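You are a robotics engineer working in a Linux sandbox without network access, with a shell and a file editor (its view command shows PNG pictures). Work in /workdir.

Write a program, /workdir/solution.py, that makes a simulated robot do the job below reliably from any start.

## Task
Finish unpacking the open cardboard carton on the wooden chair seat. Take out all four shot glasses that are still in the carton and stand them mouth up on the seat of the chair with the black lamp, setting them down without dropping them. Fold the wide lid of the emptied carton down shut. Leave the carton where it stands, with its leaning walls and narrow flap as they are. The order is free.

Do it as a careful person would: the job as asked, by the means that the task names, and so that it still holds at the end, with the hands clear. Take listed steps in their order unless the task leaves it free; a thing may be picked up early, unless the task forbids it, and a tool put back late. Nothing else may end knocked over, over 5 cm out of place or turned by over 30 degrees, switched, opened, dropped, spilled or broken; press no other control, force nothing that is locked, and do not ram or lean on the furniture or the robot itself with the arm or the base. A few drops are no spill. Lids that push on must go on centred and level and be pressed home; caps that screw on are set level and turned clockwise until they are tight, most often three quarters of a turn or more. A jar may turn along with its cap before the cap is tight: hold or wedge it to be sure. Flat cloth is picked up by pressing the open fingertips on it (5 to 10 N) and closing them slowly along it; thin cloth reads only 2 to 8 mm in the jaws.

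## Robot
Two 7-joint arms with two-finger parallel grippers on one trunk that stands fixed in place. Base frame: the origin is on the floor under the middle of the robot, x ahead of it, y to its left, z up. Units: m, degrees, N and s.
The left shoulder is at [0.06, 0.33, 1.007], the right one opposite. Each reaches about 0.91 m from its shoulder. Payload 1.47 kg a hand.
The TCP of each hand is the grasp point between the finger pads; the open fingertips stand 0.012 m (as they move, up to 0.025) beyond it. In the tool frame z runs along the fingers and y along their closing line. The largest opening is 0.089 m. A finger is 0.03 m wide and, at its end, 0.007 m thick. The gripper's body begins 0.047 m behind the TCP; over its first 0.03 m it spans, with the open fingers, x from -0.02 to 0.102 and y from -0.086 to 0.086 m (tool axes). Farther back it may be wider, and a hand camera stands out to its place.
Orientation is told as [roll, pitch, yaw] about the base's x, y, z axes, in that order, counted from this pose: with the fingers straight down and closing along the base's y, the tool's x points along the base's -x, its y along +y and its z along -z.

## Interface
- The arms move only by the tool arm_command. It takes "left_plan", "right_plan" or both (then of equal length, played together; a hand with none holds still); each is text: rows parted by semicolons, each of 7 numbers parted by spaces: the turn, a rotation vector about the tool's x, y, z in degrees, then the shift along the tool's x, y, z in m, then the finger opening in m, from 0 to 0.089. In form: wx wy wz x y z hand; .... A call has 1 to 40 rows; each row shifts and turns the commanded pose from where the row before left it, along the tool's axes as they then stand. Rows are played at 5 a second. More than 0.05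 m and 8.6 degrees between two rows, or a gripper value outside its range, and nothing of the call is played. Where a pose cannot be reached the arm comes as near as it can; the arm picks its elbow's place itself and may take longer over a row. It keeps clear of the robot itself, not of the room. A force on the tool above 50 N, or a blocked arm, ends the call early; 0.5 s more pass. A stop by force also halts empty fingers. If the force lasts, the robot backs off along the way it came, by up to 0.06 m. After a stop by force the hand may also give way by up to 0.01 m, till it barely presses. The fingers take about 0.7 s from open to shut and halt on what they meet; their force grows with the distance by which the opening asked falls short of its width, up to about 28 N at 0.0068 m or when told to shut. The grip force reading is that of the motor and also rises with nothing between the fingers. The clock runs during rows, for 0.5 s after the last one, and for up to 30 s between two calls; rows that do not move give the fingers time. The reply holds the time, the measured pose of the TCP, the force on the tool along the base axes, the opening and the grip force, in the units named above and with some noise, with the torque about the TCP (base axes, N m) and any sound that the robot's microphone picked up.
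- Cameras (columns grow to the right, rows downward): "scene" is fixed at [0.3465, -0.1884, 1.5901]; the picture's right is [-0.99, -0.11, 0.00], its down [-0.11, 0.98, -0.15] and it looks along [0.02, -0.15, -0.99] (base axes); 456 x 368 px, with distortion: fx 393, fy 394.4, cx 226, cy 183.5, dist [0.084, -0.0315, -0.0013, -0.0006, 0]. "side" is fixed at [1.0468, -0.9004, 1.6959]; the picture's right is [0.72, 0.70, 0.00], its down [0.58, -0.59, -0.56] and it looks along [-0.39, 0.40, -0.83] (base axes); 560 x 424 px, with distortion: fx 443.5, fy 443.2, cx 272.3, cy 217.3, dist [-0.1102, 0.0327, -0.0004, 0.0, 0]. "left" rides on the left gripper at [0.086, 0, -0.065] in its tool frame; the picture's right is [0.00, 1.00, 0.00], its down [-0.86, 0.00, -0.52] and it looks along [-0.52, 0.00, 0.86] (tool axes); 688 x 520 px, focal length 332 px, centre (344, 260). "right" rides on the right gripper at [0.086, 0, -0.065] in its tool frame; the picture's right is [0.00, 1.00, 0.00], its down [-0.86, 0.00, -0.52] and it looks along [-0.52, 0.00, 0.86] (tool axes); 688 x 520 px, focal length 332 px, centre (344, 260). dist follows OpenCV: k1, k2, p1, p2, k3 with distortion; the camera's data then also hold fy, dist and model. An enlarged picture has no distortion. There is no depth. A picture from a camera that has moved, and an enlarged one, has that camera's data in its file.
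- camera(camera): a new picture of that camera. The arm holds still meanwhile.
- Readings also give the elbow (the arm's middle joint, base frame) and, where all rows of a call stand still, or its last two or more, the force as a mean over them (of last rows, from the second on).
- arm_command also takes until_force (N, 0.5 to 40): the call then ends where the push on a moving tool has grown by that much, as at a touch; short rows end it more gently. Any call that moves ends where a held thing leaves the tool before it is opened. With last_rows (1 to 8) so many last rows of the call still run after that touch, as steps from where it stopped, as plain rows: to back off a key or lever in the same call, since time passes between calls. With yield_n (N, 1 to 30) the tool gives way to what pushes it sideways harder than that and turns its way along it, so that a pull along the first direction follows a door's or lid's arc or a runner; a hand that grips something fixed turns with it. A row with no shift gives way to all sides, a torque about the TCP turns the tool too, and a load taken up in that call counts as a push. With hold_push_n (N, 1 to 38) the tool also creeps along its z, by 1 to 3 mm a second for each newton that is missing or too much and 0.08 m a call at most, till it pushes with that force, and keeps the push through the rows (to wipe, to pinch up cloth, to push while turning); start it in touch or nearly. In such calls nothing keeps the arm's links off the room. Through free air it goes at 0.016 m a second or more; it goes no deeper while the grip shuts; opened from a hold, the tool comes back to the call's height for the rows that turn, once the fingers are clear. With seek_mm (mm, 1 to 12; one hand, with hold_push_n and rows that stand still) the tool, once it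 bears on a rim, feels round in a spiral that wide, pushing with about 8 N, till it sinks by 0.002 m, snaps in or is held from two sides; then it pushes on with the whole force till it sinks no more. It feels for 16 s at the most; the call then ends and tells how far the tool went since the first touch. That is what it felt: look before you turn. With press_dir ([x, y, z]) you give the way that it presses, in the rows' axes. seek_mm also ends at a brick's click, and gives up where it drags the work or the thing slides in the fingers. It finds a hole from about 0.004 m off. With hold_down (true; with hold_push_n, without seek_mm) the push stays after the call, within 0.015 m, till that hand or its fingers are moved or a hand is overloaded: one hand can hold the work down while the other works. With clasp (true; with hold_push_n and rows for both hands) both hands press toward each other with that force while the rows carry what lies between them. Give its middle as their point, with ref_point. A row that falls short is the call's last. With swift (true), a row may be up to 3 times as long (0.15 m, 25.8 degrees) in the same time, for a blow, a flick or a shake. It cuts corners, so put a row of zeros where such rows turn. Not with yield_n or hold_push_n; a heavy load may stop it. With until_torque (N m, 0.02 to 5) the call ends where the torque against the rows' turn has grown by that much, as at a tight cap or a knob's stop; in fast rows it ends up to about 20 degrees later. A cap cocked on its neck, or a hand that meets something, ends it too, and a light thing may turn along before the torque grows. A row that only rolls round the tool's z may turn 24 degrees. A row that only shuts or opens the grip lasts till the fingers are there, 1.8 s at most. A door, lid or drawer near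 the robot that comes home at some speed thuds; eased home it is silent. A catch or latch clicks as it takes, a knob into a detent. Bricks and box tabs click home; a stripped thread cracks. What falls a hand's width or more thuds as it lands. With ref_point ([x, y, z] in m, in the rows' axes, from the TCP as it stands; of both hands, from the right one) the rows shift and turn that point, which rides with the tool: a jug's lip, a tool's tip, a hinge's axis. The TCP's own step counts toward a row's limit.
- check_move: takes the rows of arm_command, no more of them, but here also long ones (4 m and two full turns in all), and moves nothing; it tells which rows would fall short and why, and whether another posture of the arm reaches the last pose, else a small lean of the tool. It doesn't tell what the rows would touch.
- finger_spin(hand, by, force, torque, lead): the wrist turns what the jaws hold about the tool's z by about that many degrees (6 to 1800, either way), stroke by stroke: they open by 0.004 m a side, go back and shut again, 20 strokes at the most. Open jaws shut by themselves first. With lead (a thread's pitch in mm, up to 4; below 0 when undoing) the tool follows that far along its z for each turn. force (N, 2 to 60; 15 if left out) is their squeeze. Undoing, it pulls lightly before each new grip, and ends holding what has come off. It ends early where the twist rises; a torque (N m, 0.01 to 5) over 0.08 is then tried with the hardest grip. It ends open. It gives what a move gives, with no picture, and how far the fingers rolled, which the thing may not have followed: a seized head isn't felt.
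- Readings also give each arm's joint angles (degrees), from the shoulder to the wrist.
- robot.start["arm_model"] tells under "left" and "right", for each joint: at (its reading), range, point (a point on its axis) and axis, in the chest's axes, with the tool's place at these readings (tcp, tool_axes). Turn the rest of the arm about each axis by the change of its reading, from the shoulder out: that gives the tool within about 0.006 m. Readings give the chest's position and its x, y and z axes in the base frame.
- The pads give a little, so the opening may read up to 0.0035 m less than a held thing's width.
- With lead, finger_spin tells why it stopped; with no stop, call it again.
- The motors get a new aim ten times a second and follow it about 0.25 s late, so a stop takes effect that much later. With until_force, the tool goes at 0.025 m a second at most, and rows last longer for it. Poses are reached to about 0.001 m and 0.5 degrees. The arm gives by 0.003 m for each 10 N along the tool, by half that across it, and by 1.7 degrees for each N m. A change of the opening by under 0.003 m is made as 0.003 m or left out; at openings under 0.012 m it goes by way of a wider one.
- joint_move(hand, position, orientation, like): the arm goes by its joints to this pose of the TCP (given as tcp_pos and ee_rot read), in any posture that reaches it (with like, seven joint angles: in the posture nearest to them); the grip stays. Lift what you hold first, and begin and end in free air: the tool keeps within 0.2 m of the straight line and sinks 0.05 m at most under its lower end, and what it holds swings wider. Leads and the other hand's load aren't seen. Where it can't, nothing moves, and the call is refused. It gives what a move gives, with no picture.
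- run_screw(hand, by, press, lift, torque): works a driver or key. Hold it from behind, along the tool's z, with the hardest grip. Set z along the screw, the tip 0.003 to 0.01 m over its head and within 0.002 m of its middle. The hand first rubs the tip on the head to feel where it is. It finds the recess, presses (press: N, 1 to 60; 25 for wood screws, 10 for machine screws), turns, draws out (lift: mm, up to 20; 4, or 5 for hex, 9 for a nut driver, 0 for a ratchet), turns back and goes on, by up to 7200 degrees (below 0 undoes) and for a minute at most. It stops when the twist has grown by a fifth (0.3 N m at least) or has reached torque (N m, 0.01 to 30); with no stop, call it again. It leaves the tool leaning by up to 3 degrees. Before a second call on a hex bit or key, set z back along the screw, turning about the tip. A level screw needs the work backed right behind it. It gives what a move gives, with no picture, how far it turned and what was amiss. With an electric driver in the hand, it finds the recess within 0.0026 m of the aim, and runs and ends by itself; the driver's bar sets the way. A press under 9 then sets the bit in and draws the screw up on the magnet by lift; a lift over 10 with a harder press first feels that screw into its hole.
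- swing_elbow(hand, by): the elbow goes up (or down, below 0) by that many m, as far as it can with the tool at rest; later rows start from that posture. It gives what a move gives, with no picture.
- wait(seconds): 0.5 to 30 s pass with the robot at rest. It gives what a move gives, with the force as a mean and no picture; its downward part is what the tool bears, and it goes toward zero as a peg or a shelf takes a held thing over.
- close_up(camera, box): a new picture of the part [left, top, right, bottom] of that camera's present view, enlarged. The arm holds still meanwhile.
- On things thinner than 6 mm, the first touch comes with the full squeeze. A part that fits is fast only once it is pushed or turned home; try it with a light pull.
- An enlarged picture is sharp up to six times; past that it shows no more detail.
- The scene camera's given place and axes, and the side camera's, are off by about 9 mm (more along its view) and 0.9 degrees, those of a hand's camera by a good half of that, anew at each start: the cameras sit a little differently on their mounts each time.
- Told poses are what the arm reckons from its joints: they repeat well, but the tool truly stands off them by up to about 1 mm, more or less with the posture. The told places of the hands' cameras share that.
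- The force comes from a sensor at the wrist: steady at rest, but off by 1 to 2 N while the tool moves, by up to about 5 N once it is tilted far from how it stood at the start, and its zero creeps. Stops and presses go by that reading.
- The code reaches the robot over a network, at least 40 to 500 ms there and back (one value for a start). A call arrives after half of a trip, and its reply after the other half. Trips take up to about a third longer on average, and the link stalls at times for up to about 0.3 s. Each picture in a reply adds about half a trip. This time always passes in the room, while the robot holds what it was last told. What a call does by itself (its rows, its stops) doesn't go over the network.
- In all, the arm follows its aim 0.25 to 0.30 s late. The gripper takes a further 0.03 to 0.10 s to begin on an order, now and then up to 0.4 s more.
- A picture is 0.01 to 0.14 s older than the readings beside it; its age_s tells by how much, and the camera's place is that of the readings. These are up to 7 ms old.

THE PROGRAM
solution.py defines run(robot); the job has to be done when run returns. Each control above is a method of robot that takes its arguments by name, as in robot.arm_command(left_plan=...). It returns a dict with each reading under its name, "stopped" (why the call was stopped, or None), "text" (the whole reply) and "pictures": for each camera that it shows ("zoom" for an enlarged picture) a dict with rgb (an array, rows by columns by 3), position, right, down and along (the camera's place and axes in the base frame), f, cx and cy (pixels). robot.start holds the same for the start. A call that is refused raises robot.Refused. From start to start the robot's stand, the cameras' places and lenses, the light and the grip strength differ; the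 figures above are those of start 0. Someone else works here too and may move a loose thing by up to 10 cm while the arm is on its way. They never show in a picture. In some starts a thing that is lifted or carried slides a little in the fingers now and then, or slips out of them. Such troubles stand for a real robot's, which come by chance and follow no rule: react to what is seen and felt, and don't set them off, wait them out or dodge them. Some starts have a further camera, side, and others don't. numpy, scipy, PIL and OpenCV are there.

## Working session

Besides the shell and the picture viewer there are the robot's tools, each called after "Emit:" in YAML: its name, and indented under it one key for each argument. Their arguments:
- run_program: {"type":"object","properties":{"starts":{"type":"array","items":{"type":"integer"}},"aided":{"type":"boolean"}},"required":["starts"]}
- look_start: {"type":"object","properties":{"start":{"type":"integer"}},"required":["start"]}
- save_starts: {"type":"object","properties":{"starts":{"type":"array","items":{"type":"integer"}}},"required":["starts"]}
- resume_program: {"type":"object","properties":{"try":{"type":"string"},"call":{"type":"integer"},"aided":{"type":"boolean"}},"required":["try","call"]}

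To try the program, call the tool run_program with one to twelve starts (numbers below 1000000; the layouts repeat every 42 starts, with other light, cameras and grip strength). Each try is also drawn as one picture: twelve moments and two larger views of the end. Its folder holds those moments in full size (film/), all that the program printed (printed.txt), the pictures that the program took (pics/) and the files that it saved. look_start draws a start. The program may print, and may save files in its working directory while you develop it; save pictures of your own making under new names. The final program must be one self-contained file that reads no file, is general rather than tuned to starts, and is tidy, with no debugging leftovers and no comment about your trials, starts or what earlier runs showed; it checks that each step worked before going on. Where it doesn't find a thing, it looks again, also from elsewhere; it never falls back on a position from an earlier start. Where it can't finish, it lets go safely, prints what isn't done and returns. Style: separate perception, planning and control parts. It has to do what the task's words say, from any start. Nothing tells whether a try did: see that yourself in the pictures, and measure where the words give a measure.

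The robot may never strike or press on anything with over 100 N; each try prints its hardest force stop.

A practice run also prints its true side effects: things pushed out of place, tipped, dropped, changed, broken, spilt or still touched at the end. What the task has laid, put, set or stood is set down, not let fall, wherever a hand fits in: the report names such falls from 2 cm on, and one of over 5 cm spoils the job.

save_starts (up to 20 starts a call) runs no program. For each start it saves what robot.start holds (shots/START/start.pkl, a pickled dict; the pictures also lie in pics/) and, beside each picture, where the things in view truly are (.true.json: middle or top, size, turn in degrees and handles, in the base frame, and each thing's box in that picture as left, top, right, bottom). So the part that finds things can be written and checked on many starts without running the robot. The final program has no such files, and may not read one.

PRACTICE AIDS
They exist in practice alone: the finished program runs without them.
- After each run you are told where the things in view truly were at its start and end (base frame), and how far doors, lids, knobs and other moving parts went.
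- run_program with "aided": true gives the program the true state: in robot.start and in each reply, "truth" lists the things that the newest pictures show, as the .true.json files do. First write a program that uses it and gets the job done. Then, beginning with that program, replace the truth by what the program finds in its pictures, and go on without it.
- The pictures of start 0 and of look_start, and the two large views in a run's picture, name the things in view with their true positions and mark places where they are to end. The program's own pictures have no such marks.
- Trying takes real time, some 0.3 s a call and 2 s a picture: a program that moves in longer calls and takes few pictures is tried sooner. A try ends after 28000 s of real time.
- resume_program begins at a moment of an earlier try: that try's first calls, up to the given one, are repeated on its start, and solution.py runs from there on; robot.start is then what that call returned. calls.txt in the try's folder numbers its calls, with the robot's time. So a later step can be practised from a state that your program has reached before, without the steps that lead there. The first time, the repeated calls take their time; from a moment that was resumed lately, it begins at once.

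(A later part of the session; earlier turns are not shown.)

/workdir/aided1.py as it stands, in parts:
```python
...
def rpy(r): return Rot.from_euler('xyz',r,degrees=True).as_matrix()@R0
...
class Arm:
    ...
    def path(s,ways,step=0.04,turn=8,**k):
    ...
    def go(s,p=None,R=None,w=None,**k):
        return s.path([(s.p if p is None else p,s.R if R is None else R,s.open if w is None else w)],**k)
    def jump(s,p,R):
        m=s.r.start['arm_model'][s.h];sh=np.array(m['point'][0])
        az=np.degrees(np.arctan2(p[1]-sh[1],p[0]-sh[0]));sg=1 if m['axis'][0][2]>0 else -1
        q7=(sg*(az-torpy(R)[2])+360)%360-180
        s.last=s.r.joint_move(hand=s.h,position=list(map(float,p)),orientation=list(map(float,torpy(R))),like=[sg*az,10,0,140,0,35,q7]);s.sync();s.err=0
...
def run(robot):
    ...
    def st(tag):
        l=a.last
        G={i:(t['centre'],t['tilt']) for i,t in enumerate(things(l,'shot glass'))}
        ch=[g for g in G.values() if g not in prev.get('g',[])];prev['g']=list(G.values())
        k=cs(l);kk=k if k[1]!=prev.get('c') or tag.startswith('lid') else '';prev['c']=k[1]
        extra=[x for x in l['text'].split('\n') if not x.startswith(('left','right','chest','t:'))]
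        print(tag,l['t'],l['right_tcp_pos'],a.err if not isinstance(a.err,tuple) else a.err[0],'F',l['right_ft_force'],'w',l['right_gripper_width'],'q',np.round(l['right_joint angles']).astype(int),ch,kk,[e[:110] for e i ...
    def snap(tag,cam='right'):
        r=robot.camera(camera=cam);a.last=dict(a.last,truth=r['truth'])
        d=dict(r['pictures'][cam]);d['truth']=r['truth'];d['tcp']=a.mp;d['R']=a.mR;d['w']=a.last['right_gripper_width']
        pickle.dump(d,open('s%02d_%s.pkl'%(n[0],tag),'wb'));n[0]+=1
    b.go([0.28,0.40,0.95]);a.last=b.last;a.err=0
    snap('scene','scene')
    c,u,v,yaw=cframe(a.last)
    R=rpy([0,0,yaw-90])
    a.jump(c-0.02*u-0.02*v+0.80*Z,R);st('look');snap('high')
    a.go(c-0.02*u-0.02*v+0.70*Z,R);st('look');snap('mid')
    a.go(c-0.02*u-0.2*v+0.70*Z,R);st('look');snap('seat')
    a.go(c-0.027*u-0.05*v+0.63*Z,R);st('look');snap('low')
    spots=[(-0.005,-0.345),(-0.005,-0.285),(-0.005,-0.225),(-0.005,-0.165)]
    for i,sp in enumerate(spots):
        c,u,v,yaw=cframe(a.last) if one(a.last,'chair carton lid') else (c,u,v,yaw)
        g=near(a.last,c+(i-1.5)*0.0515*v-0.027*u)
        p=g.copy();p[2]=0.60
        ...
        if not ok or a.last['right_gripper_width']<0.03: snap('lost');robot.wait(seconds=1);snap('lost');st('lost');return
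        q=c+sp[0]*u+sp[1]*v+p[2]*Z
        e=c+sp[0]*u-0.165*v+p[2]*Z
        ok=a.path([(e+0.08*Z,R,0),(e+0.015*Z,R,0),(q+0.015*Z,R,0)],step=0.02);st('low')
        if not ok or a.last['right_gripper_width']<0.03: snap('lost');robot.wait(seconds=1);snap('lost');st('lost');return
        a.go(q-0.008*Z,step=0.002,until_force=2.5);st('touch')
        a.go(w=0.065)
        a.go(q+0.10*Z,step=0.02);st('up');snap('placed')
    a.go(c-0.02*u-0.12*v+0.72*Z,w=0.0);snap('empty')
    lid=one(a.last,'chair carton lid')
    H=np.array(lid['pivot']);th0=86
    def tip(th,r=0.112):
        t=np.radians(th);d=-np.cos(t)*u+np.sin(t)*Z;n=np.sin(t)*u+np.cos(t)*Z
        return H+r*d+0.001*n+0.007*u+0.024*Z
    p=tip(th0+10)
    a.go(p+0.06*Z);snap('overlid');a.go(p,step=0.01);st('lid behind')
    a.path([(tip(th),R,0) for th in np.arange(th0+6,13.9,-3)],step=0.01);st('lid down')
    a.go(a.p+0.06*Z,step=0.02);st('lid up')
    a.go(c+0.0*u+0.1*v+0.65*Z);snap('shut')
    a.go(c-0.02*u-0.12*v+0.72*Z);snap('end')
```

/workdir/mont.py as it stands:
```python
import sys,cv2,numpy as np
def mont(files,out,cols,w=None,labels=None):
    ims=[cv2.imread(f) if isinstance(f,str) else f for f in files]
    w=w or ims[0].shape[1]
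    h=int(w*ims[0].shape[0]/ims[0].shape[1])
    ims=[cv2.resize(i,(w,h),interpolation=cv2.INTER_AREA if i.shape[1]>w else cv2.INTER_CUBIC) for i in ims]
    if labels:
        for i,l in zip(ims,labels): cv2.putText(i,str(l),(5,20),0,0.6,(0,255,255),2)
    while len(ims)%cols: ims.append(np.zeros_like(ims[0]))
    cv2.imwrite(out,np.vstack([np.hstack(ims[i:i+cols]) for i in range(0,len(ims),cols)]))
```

```bash
cd /workdir; sed 's/, /,/g' runs/009_start1/log.txt | cut -c1-200 | head -16; cat > load.py <<'E'
import glob,pickle,os
def snaps(run,pat='*'):
    return [(os.path.basename(f)[:-4],pickle.load(open(f,'rb'))) for f in sorted(glob.glob(f'{run}/s??_{pat}.pkl'))]
E
python3 -c "
from mont import mont
from load import *
S=snaps('runs/009_start1')
S=S[1:10]+S[-6:]
mont([p['rgb'][...,::-1].copy() for n,p in S],'view/a.png',5,400,[n for n,p in S])
"
```

```text
look 5.3 [0.4685,-0.0157,0.7994] 0 F [-0.2,0.2,0.2] w 0.0888 q [ 34  22   4 118  -2  40 -94] [([0.377,0.031,0.484],0),([0.522,-0.043,0.484],0),([0.451,0.031,0.484],0),([0.448,-0.043,0.484],0)] ([72.0,
look 6.6 [0.4692,-0.0169,0.7013] [ 0.6 -0.8  1.3] F [-0.3,-0.2,0.6] w 0.0888 q [ 34  35   4 117  -4  28 -93] []  []
look 9.0 [0.5921,-0.1453,0.6997] [-1.1  0.7 -0.3] F [0.1,-0.1,-0.1] w 0.0888 q [  17   42    3  105   -3   33 -113] []  []
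look 10.7 [0.4845,-0.0437,0.6301] [ 0.2 -1.1  0.1] F [0.3,-0.3,0.1] w 0.0888 q [ 31  46   2 114  -5  20 -96] []  []
above 12.6 [0.5023,-0.0622,0.5999] [-0.9  0.1 -0.1] F [-0.1,0.2,0.1] w 0.0259 q [ 28  52   2 111  -6  18 -99] []  []
in 15.8 [0.5095,-0.0547,0.5186] [-0.2  0.1  0.6] F [0.3,0.0,0.5] w 0.0259 q [ 30  66   1  99  -4  15 -99] []  []
drag 19.1 [0.4876,-0.0763,0.5187] [ 0.3 -0.1  0.7] F [0.7,0.4,0.5] w 0.0151 q [ 29  64   1 106  -5  10 -99] [([0.502,-0.063,0.486],9)]  []
out 21.4 [0.49,-0.074,0.5538] [-0.  -0.5  0.7] F [0.1,0.0,0.3] w 0.0259 q [ 29  58   1 110  -6  12 -99] [([0.504,-0.061,0.484],0)]  []
in 25.7 [0.504,-0.0605,0.5119] [ 0.   0.5 -0.1] F [0.1,0.2,0.7] w 0.06 q [ 30  67   1 100  -4  13 -99] []  []
grip 27.2 [0.5039,-0.0606,0.5119] [-0.1  0.3 -0.1] F [0.1,-0.1,0.8] w 0.0451 q [ 30  67   1 100  -4  13 -99] []  []
lift 29.0 [0.5039,-0.061,0.5914] [-0.1 -0.2 -0.5] F [-0.5,-0.2,-0.5] w 0.0451 q [ 29  53   2 109  -5  18 -99] [([0.504,-0.061,0.563],0)]  []
low 33.3 [0.7032,-0.24,0.5265] [-1.1  0.4 -0.4] F [0.3,0.5,-0.4] w 0.0451 q [   5   83    5   57   -7   40 -123] [([0.703,-0.24,0.499],0)]  []
touch 36.2 [0.7045,-0.2401,0.5098] [0.2 0.3 5.9] F [-0.3,0.2,0.3] w 0.0451 q [   5   87    5   53   -7   40 -123] [([0.704,-0.24,0.482],0)]  ['stopped in row 11 (right hand): the force on the tool cha
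up 39.1 [0.7032,-0.2407,0.6109] [-1.1 -0.3 -1. ] F [-0.1,0.1,0.0] w 0.0648 q [   4   68    6   71   -8   41 -122] []  []
above 42.4 [0.4687,-0.0257,0.6001] [ 1.1 -0.6  0.1] F [0.2,0.0,0.2] w 0.0259 q [ 33  51   3 112  -8  17 -91] []  []
in 46.2 [0.4599,-0.0301,0.5177] [-0.4  1.1 -0.3] F [0.0,0.2,0.5] w 0.0259 q [ 34  64   2 105 -10  10 -90] []  []
```

View /workdir/view/a.png

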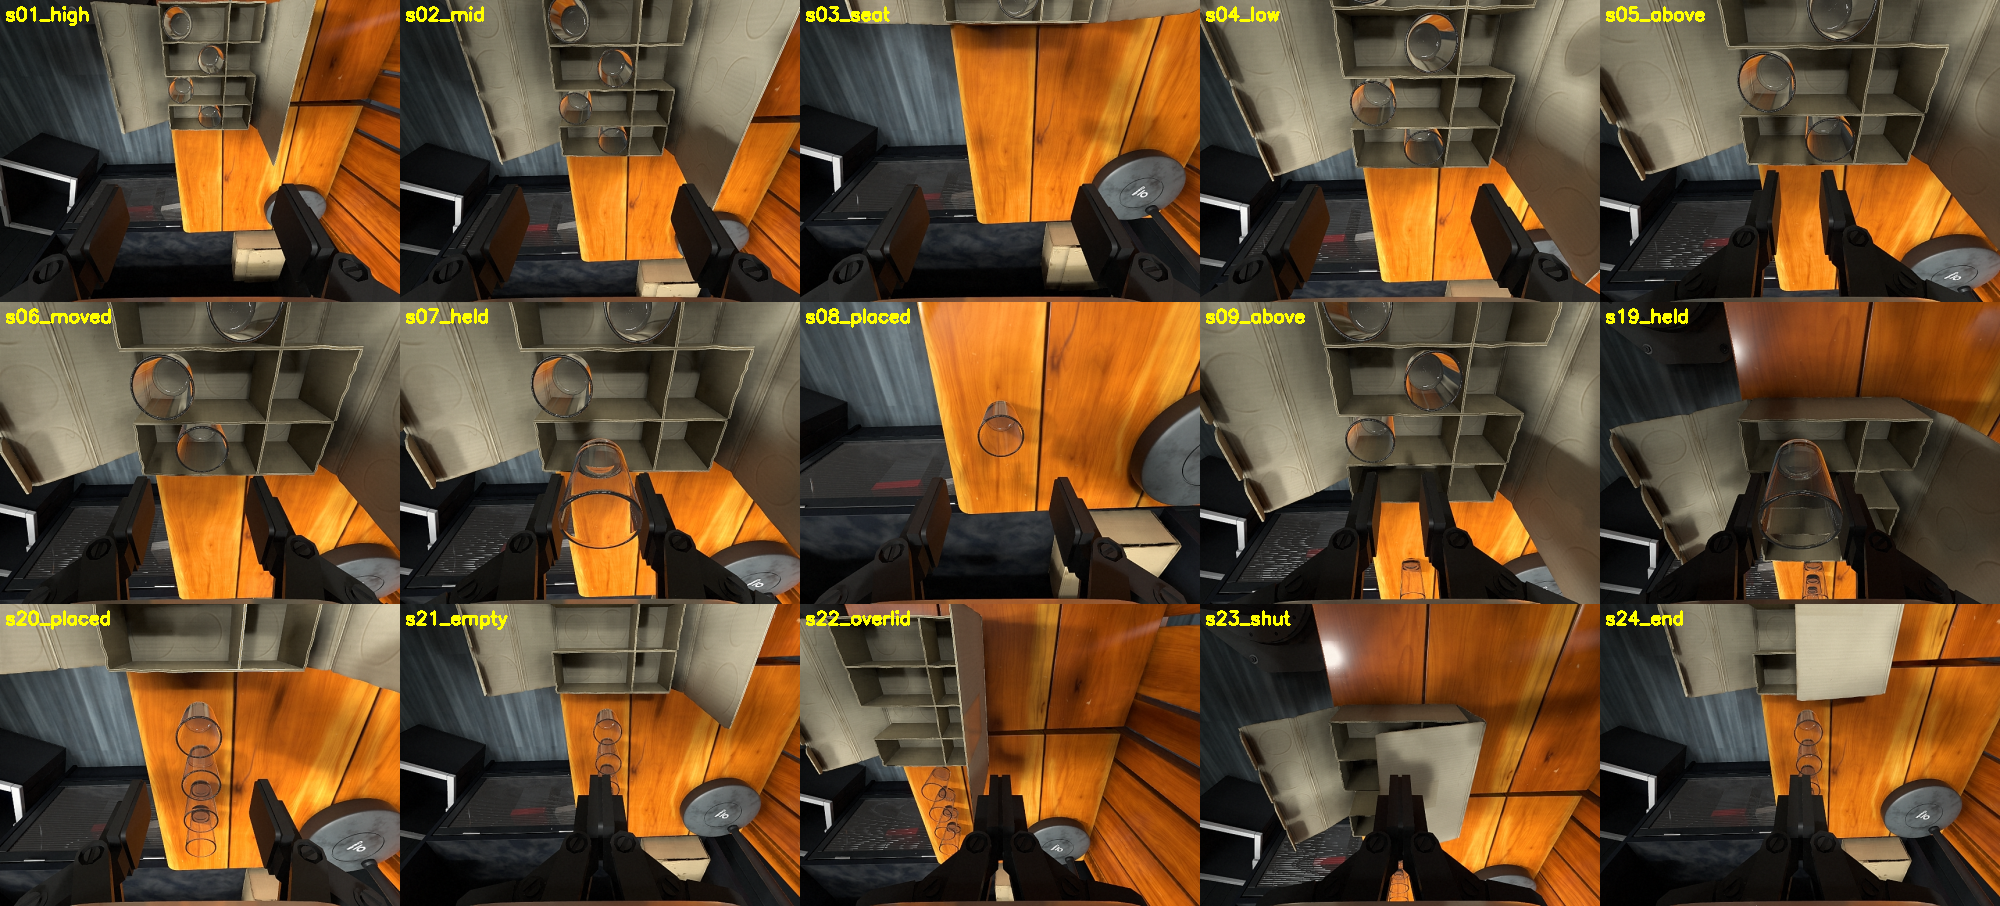

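```bash
cd /workdir; python3 - <<'E'
s=open('aided1.py').read()
i=s.index("    a.jump(c-0.02*u");j=s.index("    spots=")
s=s[:i]+'''    def view(dyaw,tilt,h,off):
        Q=rpy([0,0,yaw-90+dyaw]);back=Q[:,0].copy();Q=Q@Rot.from_rotvec([0,np.radians(tilt),0]).as_matrix()
        cam=c-0.027*u+back*off+(0.516+h)*Z
        return cam-Q@np.array([0.086,0,-0.065]),Q
    a.jump(*view(0,0,0.34,0.13));st('look');snap('cal')
    a.go(*view(-80,0,0.24,0.07));st('look');snap('cal')
    a.go(*view(-140,0,0.24,0.10));st('look');snap('cal')
    a.go(*view(0,30,0.22,0.0));st('look');snap('cal')
    a.go(*view(0,0,0.24,0.10));st('look');snap('cal')
    a.go(c+0.03*u-0.2*v+0.74*Z,R);st('look');snap('seat')
    a.go(c-0.027*u-0.077*v+0.70*Z,R)
'''+s[j:]
s=s.replace("a.go(c-0.02*u-0.12*v+0.72*Z,w=0.0);snap('empty')","a.go(c-0.02*u-0.18*v+0.70*Z);snap('row');a.go(*view(0,0,0.24,0.10),w=0.0);snap('empty')")
s=s.replace("a.go(c+0.0*u+0.1*v+0.65*Z);snap('shut')","a.go(c+0.0*u+0.14*v+0.62*Z,w=0.089);snap('shut')").replace("a.go(c-0.02*u-0.12*v+0.72*Z);snap('end')","a.go(*view(0,0,0.24,0.10));snap('end')")
open('aided1.py','w').write(s)
E
cp aided1.py solution.py
```

```text
(no output)
```

Emit:
run_program:
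  starts: [0,2,3,4,5,6,7,8]
  aided: true

```text
start 0: the program ran to its end; ended at 169 s after 108 calls; force stops 0; side effects: none; picture: runs/010_start0/film.png
truly, at the start (base frame, m): shot glass middle [0.339, -0.195, 0.484], turned 93.0 degrees; right chair seat top [0.51, -0.585, 0.45], turned -90.0 degrees; shot glass middle [0.389, -0.35, 0.484], turned -132.0 degrees; shot glass middle [0.391, -0.247, 0.484], turned 102.0 degrees; shot glass middle [0.336, -0.298, 0.484], turned 94.0 degrees; chair carton lid middle [0.484, -0.275, 0.581], turned to 72.0 degrees (shut 0.0, open 100.0); lamp head middle [0.579, -0.719, 0.862], turned to -0.1 degrees (shut -20.0, open 70.0); lamp button middle [0.651, -0.719, 0.869], slid to -0.0 (shut 0.0, open 0.002); chair carton slotted tuck middle [0.224, -0.27, 0.537], turned to 0.0 degrees (shut 0.0, open 80.0); chair carton top flap middle [0.24, -0.27, 0.514], turned to 100.0 degrees (shut 0.0, open 100.0); chair carton middle [0.39, -0.273, 0.483], turned -91.0 degrees; chair carton back wall middle [0.48, -0.275, 0.485], turned to 14.0 degrees (shut 0.0, open 90.0); chair carton front wall middle [0.285, -0.271, 0.475], turned to 45.0 degrees (shut 0.0, open 90.0); left wooden chair middle [0.578, -0.124, 0.467], turned -90.0 degrees
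truly, at the end (base frame, m): shot glass middle [0.382, -0.437, 0.482], turned 92.0 degrees; right chair seat top [0.51, -0.585, 0.45], turned -90.0 degrees; shot glass middle [0.378, -0.618, 0.482], turned -125.0 degrees; shot glass middle [0.381, -0.498, 0.482], turned 102.0 degrees; shot glass middle [0.379, -0.558, 0.482], turned 96.0 degrees; chair carton lid middle [0.427, -0.274, 0.533], turned to -0.0 degrees (shut 0.0, open 100.0); chair carton slotted tuck middle [0.223, -0.27, 0.536], turned to 0.0 degrees (shut 0.0, open 80.0); chair carton top flap middle [0.239, -0.27, 0.513], turned to 100.4 degrees (shut 0.0, open 100.0); chair carton middle [0.39, -0.273, 0.483], turned -91.0 degrees; chair carton front wall middle [0.285, -0.271, 0.475], turned to 45.7 degrees (shut 0.0, open 90.0); chair carton back wall middle [0.48, -0.275, 0.485], turned to 13.8 degrees (shut 0.0, open 90.0); left wooden chair middle [0.578, -0.124, 0.467], turned -90.0 degrees
truly, parts that move: chair carton lid turns from 0 (shut) to 100 (open) degrees: 72 at the start, -0 to 72 on the way, -0 at the end; lamp head turns from -20 (shut) to 70 (open) degrees: -0.1 at the start, -0.1 to -0.1 on the way, -0.1 at the end; lamp button slides from 0 (shut) to 2 (open) mm: -0 at the start, -0 to -0 on the way, -0 at the end; chair carton slotted tuck turns from 0 (shut) to 80 (open) degrees: 0 at the start, 0 to 0 on the way, 0 at the end; chair carton top flap turns from 0 (shut) to 100 (open) degrees: 100 at the start, 100 to 100.4 on the way, 100.4 at the end; chair carton back wall turns from 0 (shut) to 90 (open) degrees: 14 at the start, 13.8 to 14.1 on the way, 13.8 at the end; chair carton front wall turns from 0 (shut) to 90 (open) degrees: 45 at the start, 45 to 45.7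 on the way, 45.7 at the end; shelf carton front wall turns from 0 (shut) to 90 (open) degrees: -0 at the start, -0 to -0 on the way, -0 at the end

start 2: the program ran to its end; ended at 192 s after 108 calls; force stops 0; side effects: none; picture: runs/010_start2/film.png
truly, at the start (base frame, m): shot glass middle [0.342, 0.067, 0.484], turned 138.0 degrees; right chair seat top [0.739, -0.088, 0.45], turned -45.0 degrees; shot glass middle [0.487, -0.008, 0.484], turned -87.0 degrees; shot glass middle [0.416, 0.066, 0.484], turned 147.0 degrees; shot glass middle [0.413, -0.008, 0.484], turned 139.0 degrees; chair carton lid middle [0.501, 0.112, 0.581], turned to 72.0 degrees (shut 0.0, open 100.0); chair carton slotted tuck middle [0.314, -0.067, 0.537], turned to 0.0 degrees (shut 0.0, open 80.0); lamp head middle [0.883, -0.134, 0.862], turned to -0.1 degrees (shut -20.0, open 70.0); chair carton top flap middle [0.325, -0.056, 0.514], turned to 100.0 degrees (shut 0.0, open 100.0); chair carton front wall middle [0.358, -0.025, 0.475], turned to 45.0 degrees (shut 0.0, open 90.0); chair carton middle [0.433, 0.048, 0.483], turned -46.0 degrees; chair carton back wall middle [0.498, 0.11, 0.485], turned to 14.0 degrees (shut 0.0, open 90.0); left wooden chair middle [0.461, 0.286, 0.467], turned -45.0 degrees
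truly, at the end (base frame, m): shot glass middle [0.544, -0.075, 0.482], turned 137.0 degrees; right chair seat top [0.739, -0.088, 0.45], turned -45.0 degrees; shot glass middle [0.67, -0.205, 0.482], turned -81.0 degrees; shot glass middle [0.586, -0.118, 0.482], turned 141.0 degrees; shot glass middle [0.628, -0.162, 0.482], turned 138.0 degrees; chair carton lid middle [0.46, 0.073, 0.533], turned to -0.0 degrees (shut 0.0, open 100.0); chair carton slotted tuck middle [0.313, -0.068, 0.536], turned to 0.0 degrees (shut 0.0, open 80.0); chair carton top flap middle [0.325, -0.057, 0.513], turned to 100.4 degrees (shut 0.0, open 100.0); chair carton middle [0.433, 0.048, 0.483], turned -46.0 degrees; chair carton front wall middle [0.358, -0.025, 0.475], turned to 45.7 degrees (shut 0.0, open 90.0); chair carton back wall middle [0.498, 0.11, 0.485], turned to 13.5 degrees (shut 0.0, open 90.0); left wooden chair middle [0.461, 0.286, 0.467], turned -45.0 degrees
truly, parts that move: chair carton lid turns from 0 (shut) to 100 (open) degrees: 72 at the start, -0 to 72 on the way, -0 at the end; chair carton slotted tuck turns from 0 (shut) to 80 (open) degrees: 0 at the start, 0 to 0 on the way, 0 at the end; lamp head turns from -20 (shut) to 70 (open) degrees: -0.1 at the start, -0.1 to -0.1 on the way, -0.1 at the end; chair carton top flap turns from 0 (shut) to 100 (open) degrees: 100 at the start, 100 to 100.4 on the way, 100.4 at the end; chair carton front wall turns from 0 (shut) to 90 (open) degrees: 45 at the start, 45 to 45.7 on the way, 45.7 at the end; chair carton back wall turns from 0 (shut) to 90 (open) degrees: 14 at the start, 13.5 to 14.1 on the way, 13.5 at the end; shelf carton front wall turns from 0 (shut) to 90 (open) degrees: -0 at the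 start, -0 to -0 on the way, -0 at the end; shelf carton top flap turns from 0 (shut) to 100 (open) degrees: -0 at the start, -0 to -0 on the way, -0 at the end

start 3: the program ran to its end; ended at 184 s after 108 calls; force stops 0; side effects: none; picture: runs/010_start3/film.png
truly, at the start (base frame, m): shot glass middle [0.339, -0.195, 0.484], turned 93.0 degrees; right chair seat top [0.51, -0.585, 0.45], turned -90.0 degrees; shot glass middle [0.389, -0.35, 0.484], turned -132.0 degrees; shot glass middle [0.391, -0.247, 0.484], turned 102.0 degrees; shot glass middle [0.336, -0.298, 0.484], turned 94.0 degrees; chair carton lid middle [0.484, -0.275, 0.581], turned to 72.0 degrees (shut 0.0, open 100.0); lamp head middle [0.579, -0.719, 0.862], turned to -0.1 degrees (shut -20.0, open 70.0); lamp button middle [0.651, -0.719, 0.869], slid to -0.0 (shut 0.0, open 0.002); chair carton back wall middle [0.48, -0.275, 0.485], turned to 14.0 degrees (shut 0.0, open 90.0); chair carton slotted tuck middle [0.224, -0.27, 0.537], turned to 0.0 degrees (shut 0.0, open 80.0); chair carton middle [0.39, -0.273, 0.483], turned -91.0 degrees; chair carton top flap middle [0.24, -0.27, 0.514], turned to 100.0 degrees (shut 0.0, open 100.0); chair carton front wall middle [0.285, -0.271, 0.475], turned to 45.0 degrees (shut 0.0, open 90.0); right wooden chair middle [0.58, -0.576, 0.467], turned -90.0 degrees; work lamp middle [0.647, -0.672, 0.662], turned -90.0 degrees; left wooden chair middle [0.578, -0.124, 0.467], turned -90.0 degrees
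truly, at the end (base frame, m): shot glass middle [0.383, -0.438, 0.482], turned 89.0 degrees; right chair seat top [0.51, -0.585, 0.45], turned -90.0 degrees; shot glass middle [0.379, -0.618, 0.482], turned -126.0 degrees; shot glass middle [0.381, -0.499, 0.482], turned 104.0 degrees; shot glass middle [0.379, -0.558, 0.482], turned 93.0 degrees; chair carton lid middle [0.427, -0.274, 0.533], turned to 0.1 degrees (shut 0.0, open 100.0); chair carton slotted tuck middle [0.223, -0.269, 0.536], turned to 0.0 degrees (shut 0.0, open 80.0); chair carton top flap middle [0.239, -0.27, 0.513], turned to 100.4 degrees (shut 0.0, open 100.0); chair carton middle [0.39, -0.273, 0.483], turned -91.0 degrees; chair carton front wall middle [0.285, -0.271, 0.475], turned to 45.7 degrees (shut 0.0, open 90.0); chair carton back wall middle [0.48, -0.275, 0.485], turned to 13.8 degrees (shut 0.0, open 90.0); left wooden chair middle [0.578, -0.124, 0.467], turned -90.0 degrees
truly, parts that move: chair carton lid turns from 0 (shut) to 100 (open) degrees: 72 at the start, 0.1 to 72 on the way, 0.1 at the end; lamp head turns from -20 (shut) to 70 (open) degrees: -0.1 at the start, -0.1 to -0.1 on the way, -0.1 at the end; lamp button slides from 0 (shut) to 2 (open) mm: -0 at the start, -0 to -0 on the way, -0 at the end; chair carton back wall turns from 0 (shut) to 90 (open) degrees: 14 at the start, 13.8 to 14.1 on the way, 13.8 at the end; chair carton slotted tuck turns from 0 (shut) to 80 (open) degrees: 0 at the start, 0 to 0 on the way, 0 at the end; chair carton top flap turns from 0 (shut) to 100 (open) degrees: 100 at the start, 100 to 100.4 on the way, 100.4 at the end; chair carton front wall turns from 0 (shut) to 90 (open) degrees: 45 at the start, 45 to 45.7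 on the way, 45.7 at the end; shelf carton front wall turns from 0 (shut) to 90 (open) degrees: -0 at the start, -0 to -0 on the way, -0 at the end

start 4: the program ran to its end; ended at 174 s after 108 calls; force stops 0; side effects: none; picture: runs/010_start4/film.png
truly, at the start (base frame, m): shot glass middle [0.377, 0.031, 0.484], turned 138.0 degrees; right chair seat top [0.774, -0.123, 0.45], turned -45.0 degrees; shot glass middle [0.522, -0.043, 0.484], turned -87.0 degrees; shot glass middle [0.451, 0.031, 0.484], turned 147.0 degrees; shot glass middle [0.448, -0.043, 0.484], turned 139.0 degrees; chair carton lid middle [0.536, 0.077, 0.581], turned to 72.0 degrees (shut 0.0, open 100.0); chair carton slotted tuck middle [0.349, -0.102, 0.537], turned to 0.0 degrees (shut 0.0, open 80.0); chair carton top flap middle [0.361, -0.091, 0.514], turned to 100.0 degrees (shut 0.0, open 100.0); chair carton front wall middle [0.393, -0.06, 0.475], turned to 45.0 degrees (shut 0.0, open 90.0); left wooden chair middle [0.496, 0.25, 0.467], turned -45.0 degrees; lamp head middle [0.918, -0.169, 0.862], turned to -0.1 degrees (shut -20.0, open 70.0); chair carton middle [0.469, 0.012, 0.483], turned -46.0 degrees; chair carton back wall middle [0.534, 0.074, 0.485], turned to 14.0 degrees (shut 0.0, open 90.0)
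truly, at the end (base frame, m): shot glass middle [0.58, -0.111, 0.482], turned 138.0 degrees; right chair seat top [0.774, -0.123, 0.45], turned -45.0 degrees; shot glass middle [0.705, -0.24, 0.482], turned -81.0 degrees; shot glass middle [0.622, -0.154, 0.482], turned 147.0 degrees; shot glass middle [0.665, -0.196, 0.482], turned 139.0 degrees; chair carton lid middle [0.496, 0.038, 0.533], turned to 0.3 degrees (shut 0.0, open 100.0); chair carton slotted tuck middle [0.348, -0.103, 0.536], turned to 0.0 degrees (shut 0.0, open 80.0); chair carton top flap middle [0.36, -0.092, 0.513], turned to 100.4 degrees (shut 0.0, open 100.0); chair carton middle [0.469, 0.012, 0.483], turned -46.0 degrees; chair carton front wall middle [0.393, -0.061, 0.475], turned to 45.7 degrees (shut 0.0, open 90.0); chair carton back wall middle [0.534, 0.074, 0.485], turned to 13.8 degrees (shut 0.0, open 90.0); left wooden chair middle [0.496, 0.25, 0.467], turned -45.0 degrees
truly, parts that move: chair carton lid turns from 0 (shut) to 100 (open) degrees: 72 at the start, 0.3 to 72 on the way, 0.3 at the end; chair carton slotted tuck turns from 0 (shut) to 80 (open) degrees: 0 at the start, 0 to 0 on the way, 0 at the end; chair carton top flap turns from 0 (shut) to 100 (open) degrees: 100 at the start, 100 to 100.4 on the way, 100.4 at the end; chair carton front wall turns from 0 (shut) to 90 (open) degrees: 45 at the start, 45 to 45.7 on the way, 45.7 at the end; lamp head turns from -20 (shut) to 70 (open) degrees: -0.1 at the start, -0.1 to -0.1 on the way, -0.1 at the end; chair carton back wall turns from 0 (shut) to 90 (open) degrees: 14 at the start, 13.8 to 14.1 on the way, 13.8 at the end; shelf carton front wall turns from 0 (shut) to 90 (open) degrees: -0 at the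 start, -0 to -0 on the way, -0 at the end; shelf carton top flap turns from 0 (shut) to 100 (open) degrees: -0 at the start, -0 to -0 on the way, -0 at the end

start 5: the program ran to its end; ended at 161 s after 108 calls; force stops 0; side effects: none; picture: runs/010_start5/film.png
truly, at the start (base frame, m): shot glass middle [0.342, 0.067, 0.484], turned 138.0 degrees; right chair seat top [0.739, -0.088, 0.45], turned -45.0 degrees; shot glass middle [0.487, -0.008, 0.484], turned -87.0 degrees; shot glass middle [0.416, 0.066, 0.484], turned 147.0 degrees; shot glass middle [0.413, -0.008, 0.484], turned 139.0 degrees; chair carton lid middle [0.501, 0.112, 0.581], turned to 72.0 degrees (shut 0.0, open 100.0); lamp head middle [0.883, -0.134, 0.862], turned to -0.1 degrees (shut -20.0, open 70.0); chair carton slotted tuck middle [0.314, -0.067, 0.537], turned to 0.0 degrees (shut 0.0, open 80.0); chair carton top flap middle [0.325, -0.056, 0.514], turned to 100.0 degrees (shut 0.0, open 100.0); chair carton middle [0.433, 0.048, 0.483], turned -46.0 degrees; chair carton back wall middle [0.498, 0.11, 0.485], turned to 14.0 degrees (shut 0.0, open 90.0); right wooden chair middle [0.782, -0.032, 0.467], turned -45.0 degrees; chair carton front wall middle [0.358, -0.025, 0.475], turned to 45.0 degrees (shut 0.0, open 90.0); work lamp middle [0.898, -0.052, 0.662], turned -45.0 degrees; left wooden chair middle [0.461, 0.286, 0.467], turned -45.0 degrees
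truly, at the end (base frame, m): shot glass middle [0.542, -0.075, 0.482], turned 139.0 degrees; right chair seat top [0.739, -0.088, 0.45], turned -45.0 degrees; shot glass middle [0.67, -0.205, 0.482], turned -82.0 degrees; shot glass middle [0.586, -0.119, 0.482], turned 146.0 degrees; shot glass middle [0.629, -0.161, 0.482], turned 139.0 degrees; chair carton lid middle [0.46, 0.073, 0.534], turned to 0.3 degrees (shut 0.0, open 100.0); chair carton slotted tuck middle [0.313, -0.068, 0.536], turned to 0.0 degrees (shut 0.0, open 80.0); chair carton top flap middle [0.325, -0.057, 0.513], turned to 100.4 degrees (shut 0.0, open 100.0); chair carton middle [0.433, 0.048, 0.483], turned -46.0 degrees; chair carton front wall middle [0.358, -0.025, 0.475], turned to 45.7 degrees (shut 0.0, open 90.0); chair carton back wall middle [0.498, 0.11, 0.485], turned to 13.9 degrees (shut 0.0, open 90.0); left wooden chair middle [0.461, 0.286, 0.467], turned -45.0 degrees
truly, parts that move: chair carton lid turns from 0 (shut) to 100 (open) degrees: 72 at the start, 0.3 to 72 on the way, 0.3 at the end; lamp head turns from -20 (shut) to 70 (open) degrees: -0.1 at the start, -0.1 to -0.1 on the way, -0.1 at the end; chair carton slotted tuck turns from 0 (shut) to 80 (open) degrees: 0 at the start, 0 to 0 on the way, 0 at the end; chair carton top flap turns from 0 (shut) to 100 (open) degrees: 100 at the start, 100 to 100.4 on the way, 100.4 at the end; chair carton back wall turns from 0 (shut) to 90 (open) degrees: 14 at the start, 13.9 to 14.1 on the way, 13.9 at the end; chair carton front wall turns from 0 (shut) to 90 (open) degrees: 45 at the start, 45 to 45.7 on the way, 45.7 at the end; shelf carton front wall turns from 0 (shut) to 90 (open) degrees: -0 at the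 start, -0 to -0 on the way, -0 at the end; shelf carton top flap turns from 0 (shut) to 100 (open) degrees: -0 at the start, -0 to -0 on the way, -0 at the end

start 6: the program ran to its end; ended at 176 s after 108 calls; force stops 0; side effects: none; picture: runs/010_start6/film.png
truly, at the start (base frame, m): shot glass middle [0.339, -0.195, 0.484], turned 93.0 degrees; right chair seat top [0.51, -0.585, 0.45], turned -90.0 degrees; shot glass middle [0.389, -0.35, 0.484], turned -132.0 degrees; shot glass middle [0.391, -0.247, 0.484], turned 102.0 degrees; shot glass middle [0.336, -0.298, 0.484], turned 94.0 degrees; chair carton lid middle [0.484, -0.275, 0.581], turned to 72.0 degrees (shut 0.0, open 100.0); lamp head middle [0.579, -0.719, 0.862], turned to -0.1 degrees (shut -20.0, open 70.0); lamp button middle [0.651, -0.719, 0.869], slid to -0.0 (shut 0.0, open 0.002); left wooden chair middle [0.578, -0.124, 0.467], turned -90.0 degrees; chair carton back wall middle [0.48, -0.275, 0.485], turned to 14.0 degrees (shut 0.0, open 90.0); chair carton middle [0.39, -0.273, 0.483], turned -91.0 degrees; chair carton slotted tuck middle [0.224, -0.27, 0.537], turned to 0.0 degrees (shut 0.0, open 80.0); right wooden chair middle [0.58, -0.576, 0.467], turned -90.0 degrees; chair carton top flap middle [0.24, -0.27, 0.514], turned to 100.0 degrees (shut 0.0, open 100.0); chair carton front wall middle [0.285, -0.271, 0.475], turned to 45.0 degrees (shut 0.0, open 90.0)
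truly, at the end (base frame, m): shot glass middle [0.383, -0.439, 0.482], turned 94.0 degrees; right chair seat top [0.51, -0.585, 0.45], turned -90.0 degrees; shot glass middle [0.379, -0.617, 0.482], turned -126.0 degrees; shot glass middle [0.379, -0.497, 0.482], turned 104.0 degrees; shot glass middle [0.379, -0.558, 0.482], turned 94.0 degrees; chair carton lid middle [0.427, -0.274, 0.533], turned to 0.1 degrees (shut 0.0, open 100.0); chair carton slotted tuck middle [0.223, -0.269, 0.536], turned to 0.0 degrees (shut 0.0, open 80.0); chair carton top flap middle [0.239, -0.27, 0.513], turned to 100.4 degrees (shut 0.0, open 100.0); chair carton middle [0.39, -0.273, 0.483], turned -91.0 degrees; chair carton front wall middle [0.285, -0.271, 0.475], turned to 45.7 degrees (shut 0.0, open 90.0); chair carton back wall middle [0.48, -0.275, 0.485], turned to 13.9 degrees (shut 0.0, open 90.0); left wooden chair middle [0.578, -0.124, 0.467], turned -90.0 degrees
truly, parts that move: chair carton lid turns from 0 (shut) to 100 (open) degrees: 72 at the start, 0.1 to 72 on the way, 0.1 at the end; lamp head turns from -20 (shut) to 70 (open) degrees: -0.1 at the start, -0.1 to -0.1 on the way, -0.1 at the end; lamp button slides from 0 (shut) to 2 (open) mm: -0 at the start, -0 to -0 on the way, -0 at the end; chair carton back wall turns from 0 (shut) to 90 (open) degrees: 14 at the start, 13.9 to 14.1 on the way, 13.9 at the end; chair carton slotted tuck turns from 0 (shut) to 80 (open) degrees: 0 at the start, 0 to 0 on the way, 0 at the end; chair carton top flap turns from 0 (shut) to 100 (open) degrees: 100 at the start, 100 to 100.4 on the way, 100.4 at the end; chair carton front wall turns from 0 (shut) to 90 (open) degrees: 45 at the start, 45 to 45.7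 on the way, 45.7 at the end; shelf carton front wall turns from 0 (shut) to 90 (open) degrees: -0 at the start, -0 to -0 on the way, -0 at the end

start 7: the program ran to its end; ended at 190 s after 108 calls; force stops 0; side effects: none; picture: runs/010_start7/film.png
truly, at the start (base frame, m): shot glass middle [0.377, 0.031, 0.484], turned 138.0 degrees; right chair seat top [0.774, -0.123, 0.45], turned -45.0 degrees; shot glass middle [0.522, -0.043, 0.484], turned -87.0 degrees; shot glass middle [0.451, 0.031, 0.484], turned 147.0 degrees; shot glass middle [0.448, -0.043, 0.484], turned 139.0 degrees; chair carton lid middle [0.536, 0.077, 0.581], turned to 72.0 degrees (shut 0.0, open 100.0); chair carton back wall middle [0.534, 0.074, 0.485], turned to 14.0 degrees (shut 0.0, open 90.0); left wooden chair middle [0.496, 0.25, 0.467], turned -45.0 degrees; chair carton slotted tuck middle [0.349, -0.102, 0.537], turned to 0.0 degrees (shut 0.0, open 80.0); chair carton middle [0.469, 0.012, 0.483], turned -46.0 degrees; chair carton top flap middle [0.361, -0.091, 0.514], turned to 100.0 degrees (shut 0.0, open 100.0); chair carton front wall middle [0.393, -0.06, 0.475], turned to 45.0 degrees (shut 0.0, open 90.0); lamp head middle [0.918, -0.169, 0.862], turned to -0.1 degrees (shut -20.0, open 70.0)
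truly, at the end (base frame, m): shot glass middle [0.579, -0.11, 0.482], turned 131.0 degrees; right chair seat top [0.774, -0.123, 0.45], turned -45.0 degrees; shot glass middle [0.706, -0.24, 0.482], turned -85.0 degrees; shot glass middle [0.622, -0.153, 0.482], turned 150.0 degrees; shot glass middle [0.663, -0.196, 0.482], turned 132.0 degrees; chair carton lid middle [0.495, 0.039, 0.534], turned to 0.5 degrees (shut 0.0, open 100.0); chair carton slotted tuck middle [0.347, -0.103, 0.536], turned to 0.0 degrees (shut 0.0, open 80.0); chair carton top flap middle [0.359, -0.091, 0.513], turned to 100.5 degrees (shut 0.0, open 100.0); chair carton middle [0.468, 0.013, 0.483], turned -46.0 degrees; chair carton front wall middle [0.392, -0.06, 0.475], turned to 45.8 degrees (shut 0.0, open 90.0); chair carton back wall middle [0.533, 0.075, 0.485], turned to 13.9 degrees (shut 0.0, open 90.0); left wooden chair middle [0.496, 0.25, 0.467], turned -45.0 degrees
truly, parts that move: chair carton lid turns from 0 (shut) to 100 (open) degrees: 72 at the start, 0.5 to 72 on the way, 0.5 at the end; chair carton back wall turns from 0 (shut) to 90 (open) degrees: 14 at the start, 13.9 to 14.1 on the way, 13.9 at the end; chair carton slotted tuck turns from 0 (shut) to 80 (open) degrees: 0 at the start, 0 to 0 on the way, 0 at the end; chair carton top flap turns from 0 (shut) to 100 (open) degrees: 100 at the start, 100 to 100.5 on the way, 100.5 at the end; chair carton front wall turns from 0 (shut) to 90 (open) degrees: 45 at the start, 45 to 45.8 on the way, 45.8 at the end; lamp head turns from -20 (shut) to 70 (open) degrees: -0.1 at the start, -0.1 to -0.1 on the way, -0.1 at the end; lamp button slides from 0 (shut) to 2 (open) mm: -0 at the start, -0 to -0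 on the way, -0 at the end; shelf carton front wall turns from 0 (shut) to 90 (open) degrees: -0 at the start, -0 to -0 on the way, -0 at the end

start 8: the program ran to its end; ended at 171 s after 108 calls; force stops 0; side effects: none; picture: runs/010_start8/film.png
truly, at the start (base frame, m): shot glass middle [0.342, 0.067, 0.484], turned 138.0 degrees; right chair seat top [0.739, -0.088, 0.45], turned -45.0 degrees; shot glass middle [0.487, -0.008, 0.484], turned -87.0 degrees; shot glass middle [0.416, 0.066, 0.484], turned 147.0 degrees; shot glass middle [0.413, -0.008, 0.484], turned 139.0 degrees; chair carton lid middle [0.501, 0.112, 0.581], turned to 72.0 degrees (shut 0.0, open 100.0); lamp head middle [0.883, -0.134, 0.862], turned to -0.1 degrees (shut -20.0, open 70.0); chair carton back wall middle [0.498, 0.11, 0.485], turned to 14.0 degrees (shut 0.0, open 90.0); left wooden chair middle [0.461, 0.286, 0.467], turned -45.0 degrees; lamp button middle [0.934, -0.083, 0.869], slid to -0.0 (shut 0.0, open 0.002); chair carton slotted tuck middle [0.314, -0.067, 0.537], turned to 0.0 degrees (shut 0.0, open 80.0); chair carton middle [0.433, 0.048, 0.483], turned -46.0 degrees; chair carton top flap middle [0.325, -0.056, 0.514], turned to 100.0 degrees (shut 0.0, open 100.0)
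truly, at the end (base frame, m): shot glass middle [0.544, -0.075, 0.482], turned 139.0 degrees; right chair seat top [0.739, -0.088, 0.45], turned -45.0 degrees; shot glass middle [0.669, -0.205, 0.482], turned -88.0 degrees; shot glass middle [0.586, -0.118, 0.482], turned 142.0 degrees; shot glass middle [0.627, -0.162, 0.482], turned 139.0 degrees; chair carton lid middle [0.46, 0.073, 0.533], turned to 0.1 degrees (shut 0.0, open 100.0); chair carton slotted tuck middle [0.313, -0.068, 0.536], turned to 0.0 degrees (shut 0.0, open 80.0); chair carton top flap middle [0.325, -0.057, 0.513], turned to 100.4 degrees (shut 0.0, open 100.0); chair carton middle [0.433, 0.048, 0.483], turned -46.0 degrees; chair carton front wall middle [0.358, -0.025, 0.475], turned to 45.7 degrees (shut 0.0, open 90.0); chair carton back wall middle [0.498, 0.11, 0.485], turned to 13.8 degrees (shut 0.0, open 90.0); left wooden chair middle [0.461, 0.286, 0.467], turned -45.0 degrees
truly, parts that move: chair carton lid turns from 0 (shut) to 100 (open) degrees: 72 at the start, 0.1 to 72 on the way, 0.1 at the end; lamp head turns from -20 (shut) to 70 (open) degrees: -0.1 at the start, -0.1 to -0.1 on the way, -0.1 at the end; chair carton back wall turns from 0 (shut) to 90 (open) degrees: 14 at the start, 13.8 to 14.1 on the way, 13.8 at the end; lamp button slides from 0 (shut) to 2 (open) mm: -0 at the start, -0 to -0 on the way, -0 at the end; chair carton slotted tuck turns from 0 (shut) to 80 (open) degrees: 0 at the start, 0 to 0 on the way, 0 at the end; chair carton top flap turns from 0 (shut) to 100 (open) degrees: 100 at the start, 100 to 100.4 on the way, 100.4 at the end; chair carton front wall turns from 0 (shut) to 90 (open) degrees: 45 at the start, 45 to 45.7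 on the way, 45.7 at the end; shelf carton front wall turns from 0 (shut) to 90 (open) degrees: -0 at the start, -0 to -0 on the way, -0 at the end
```

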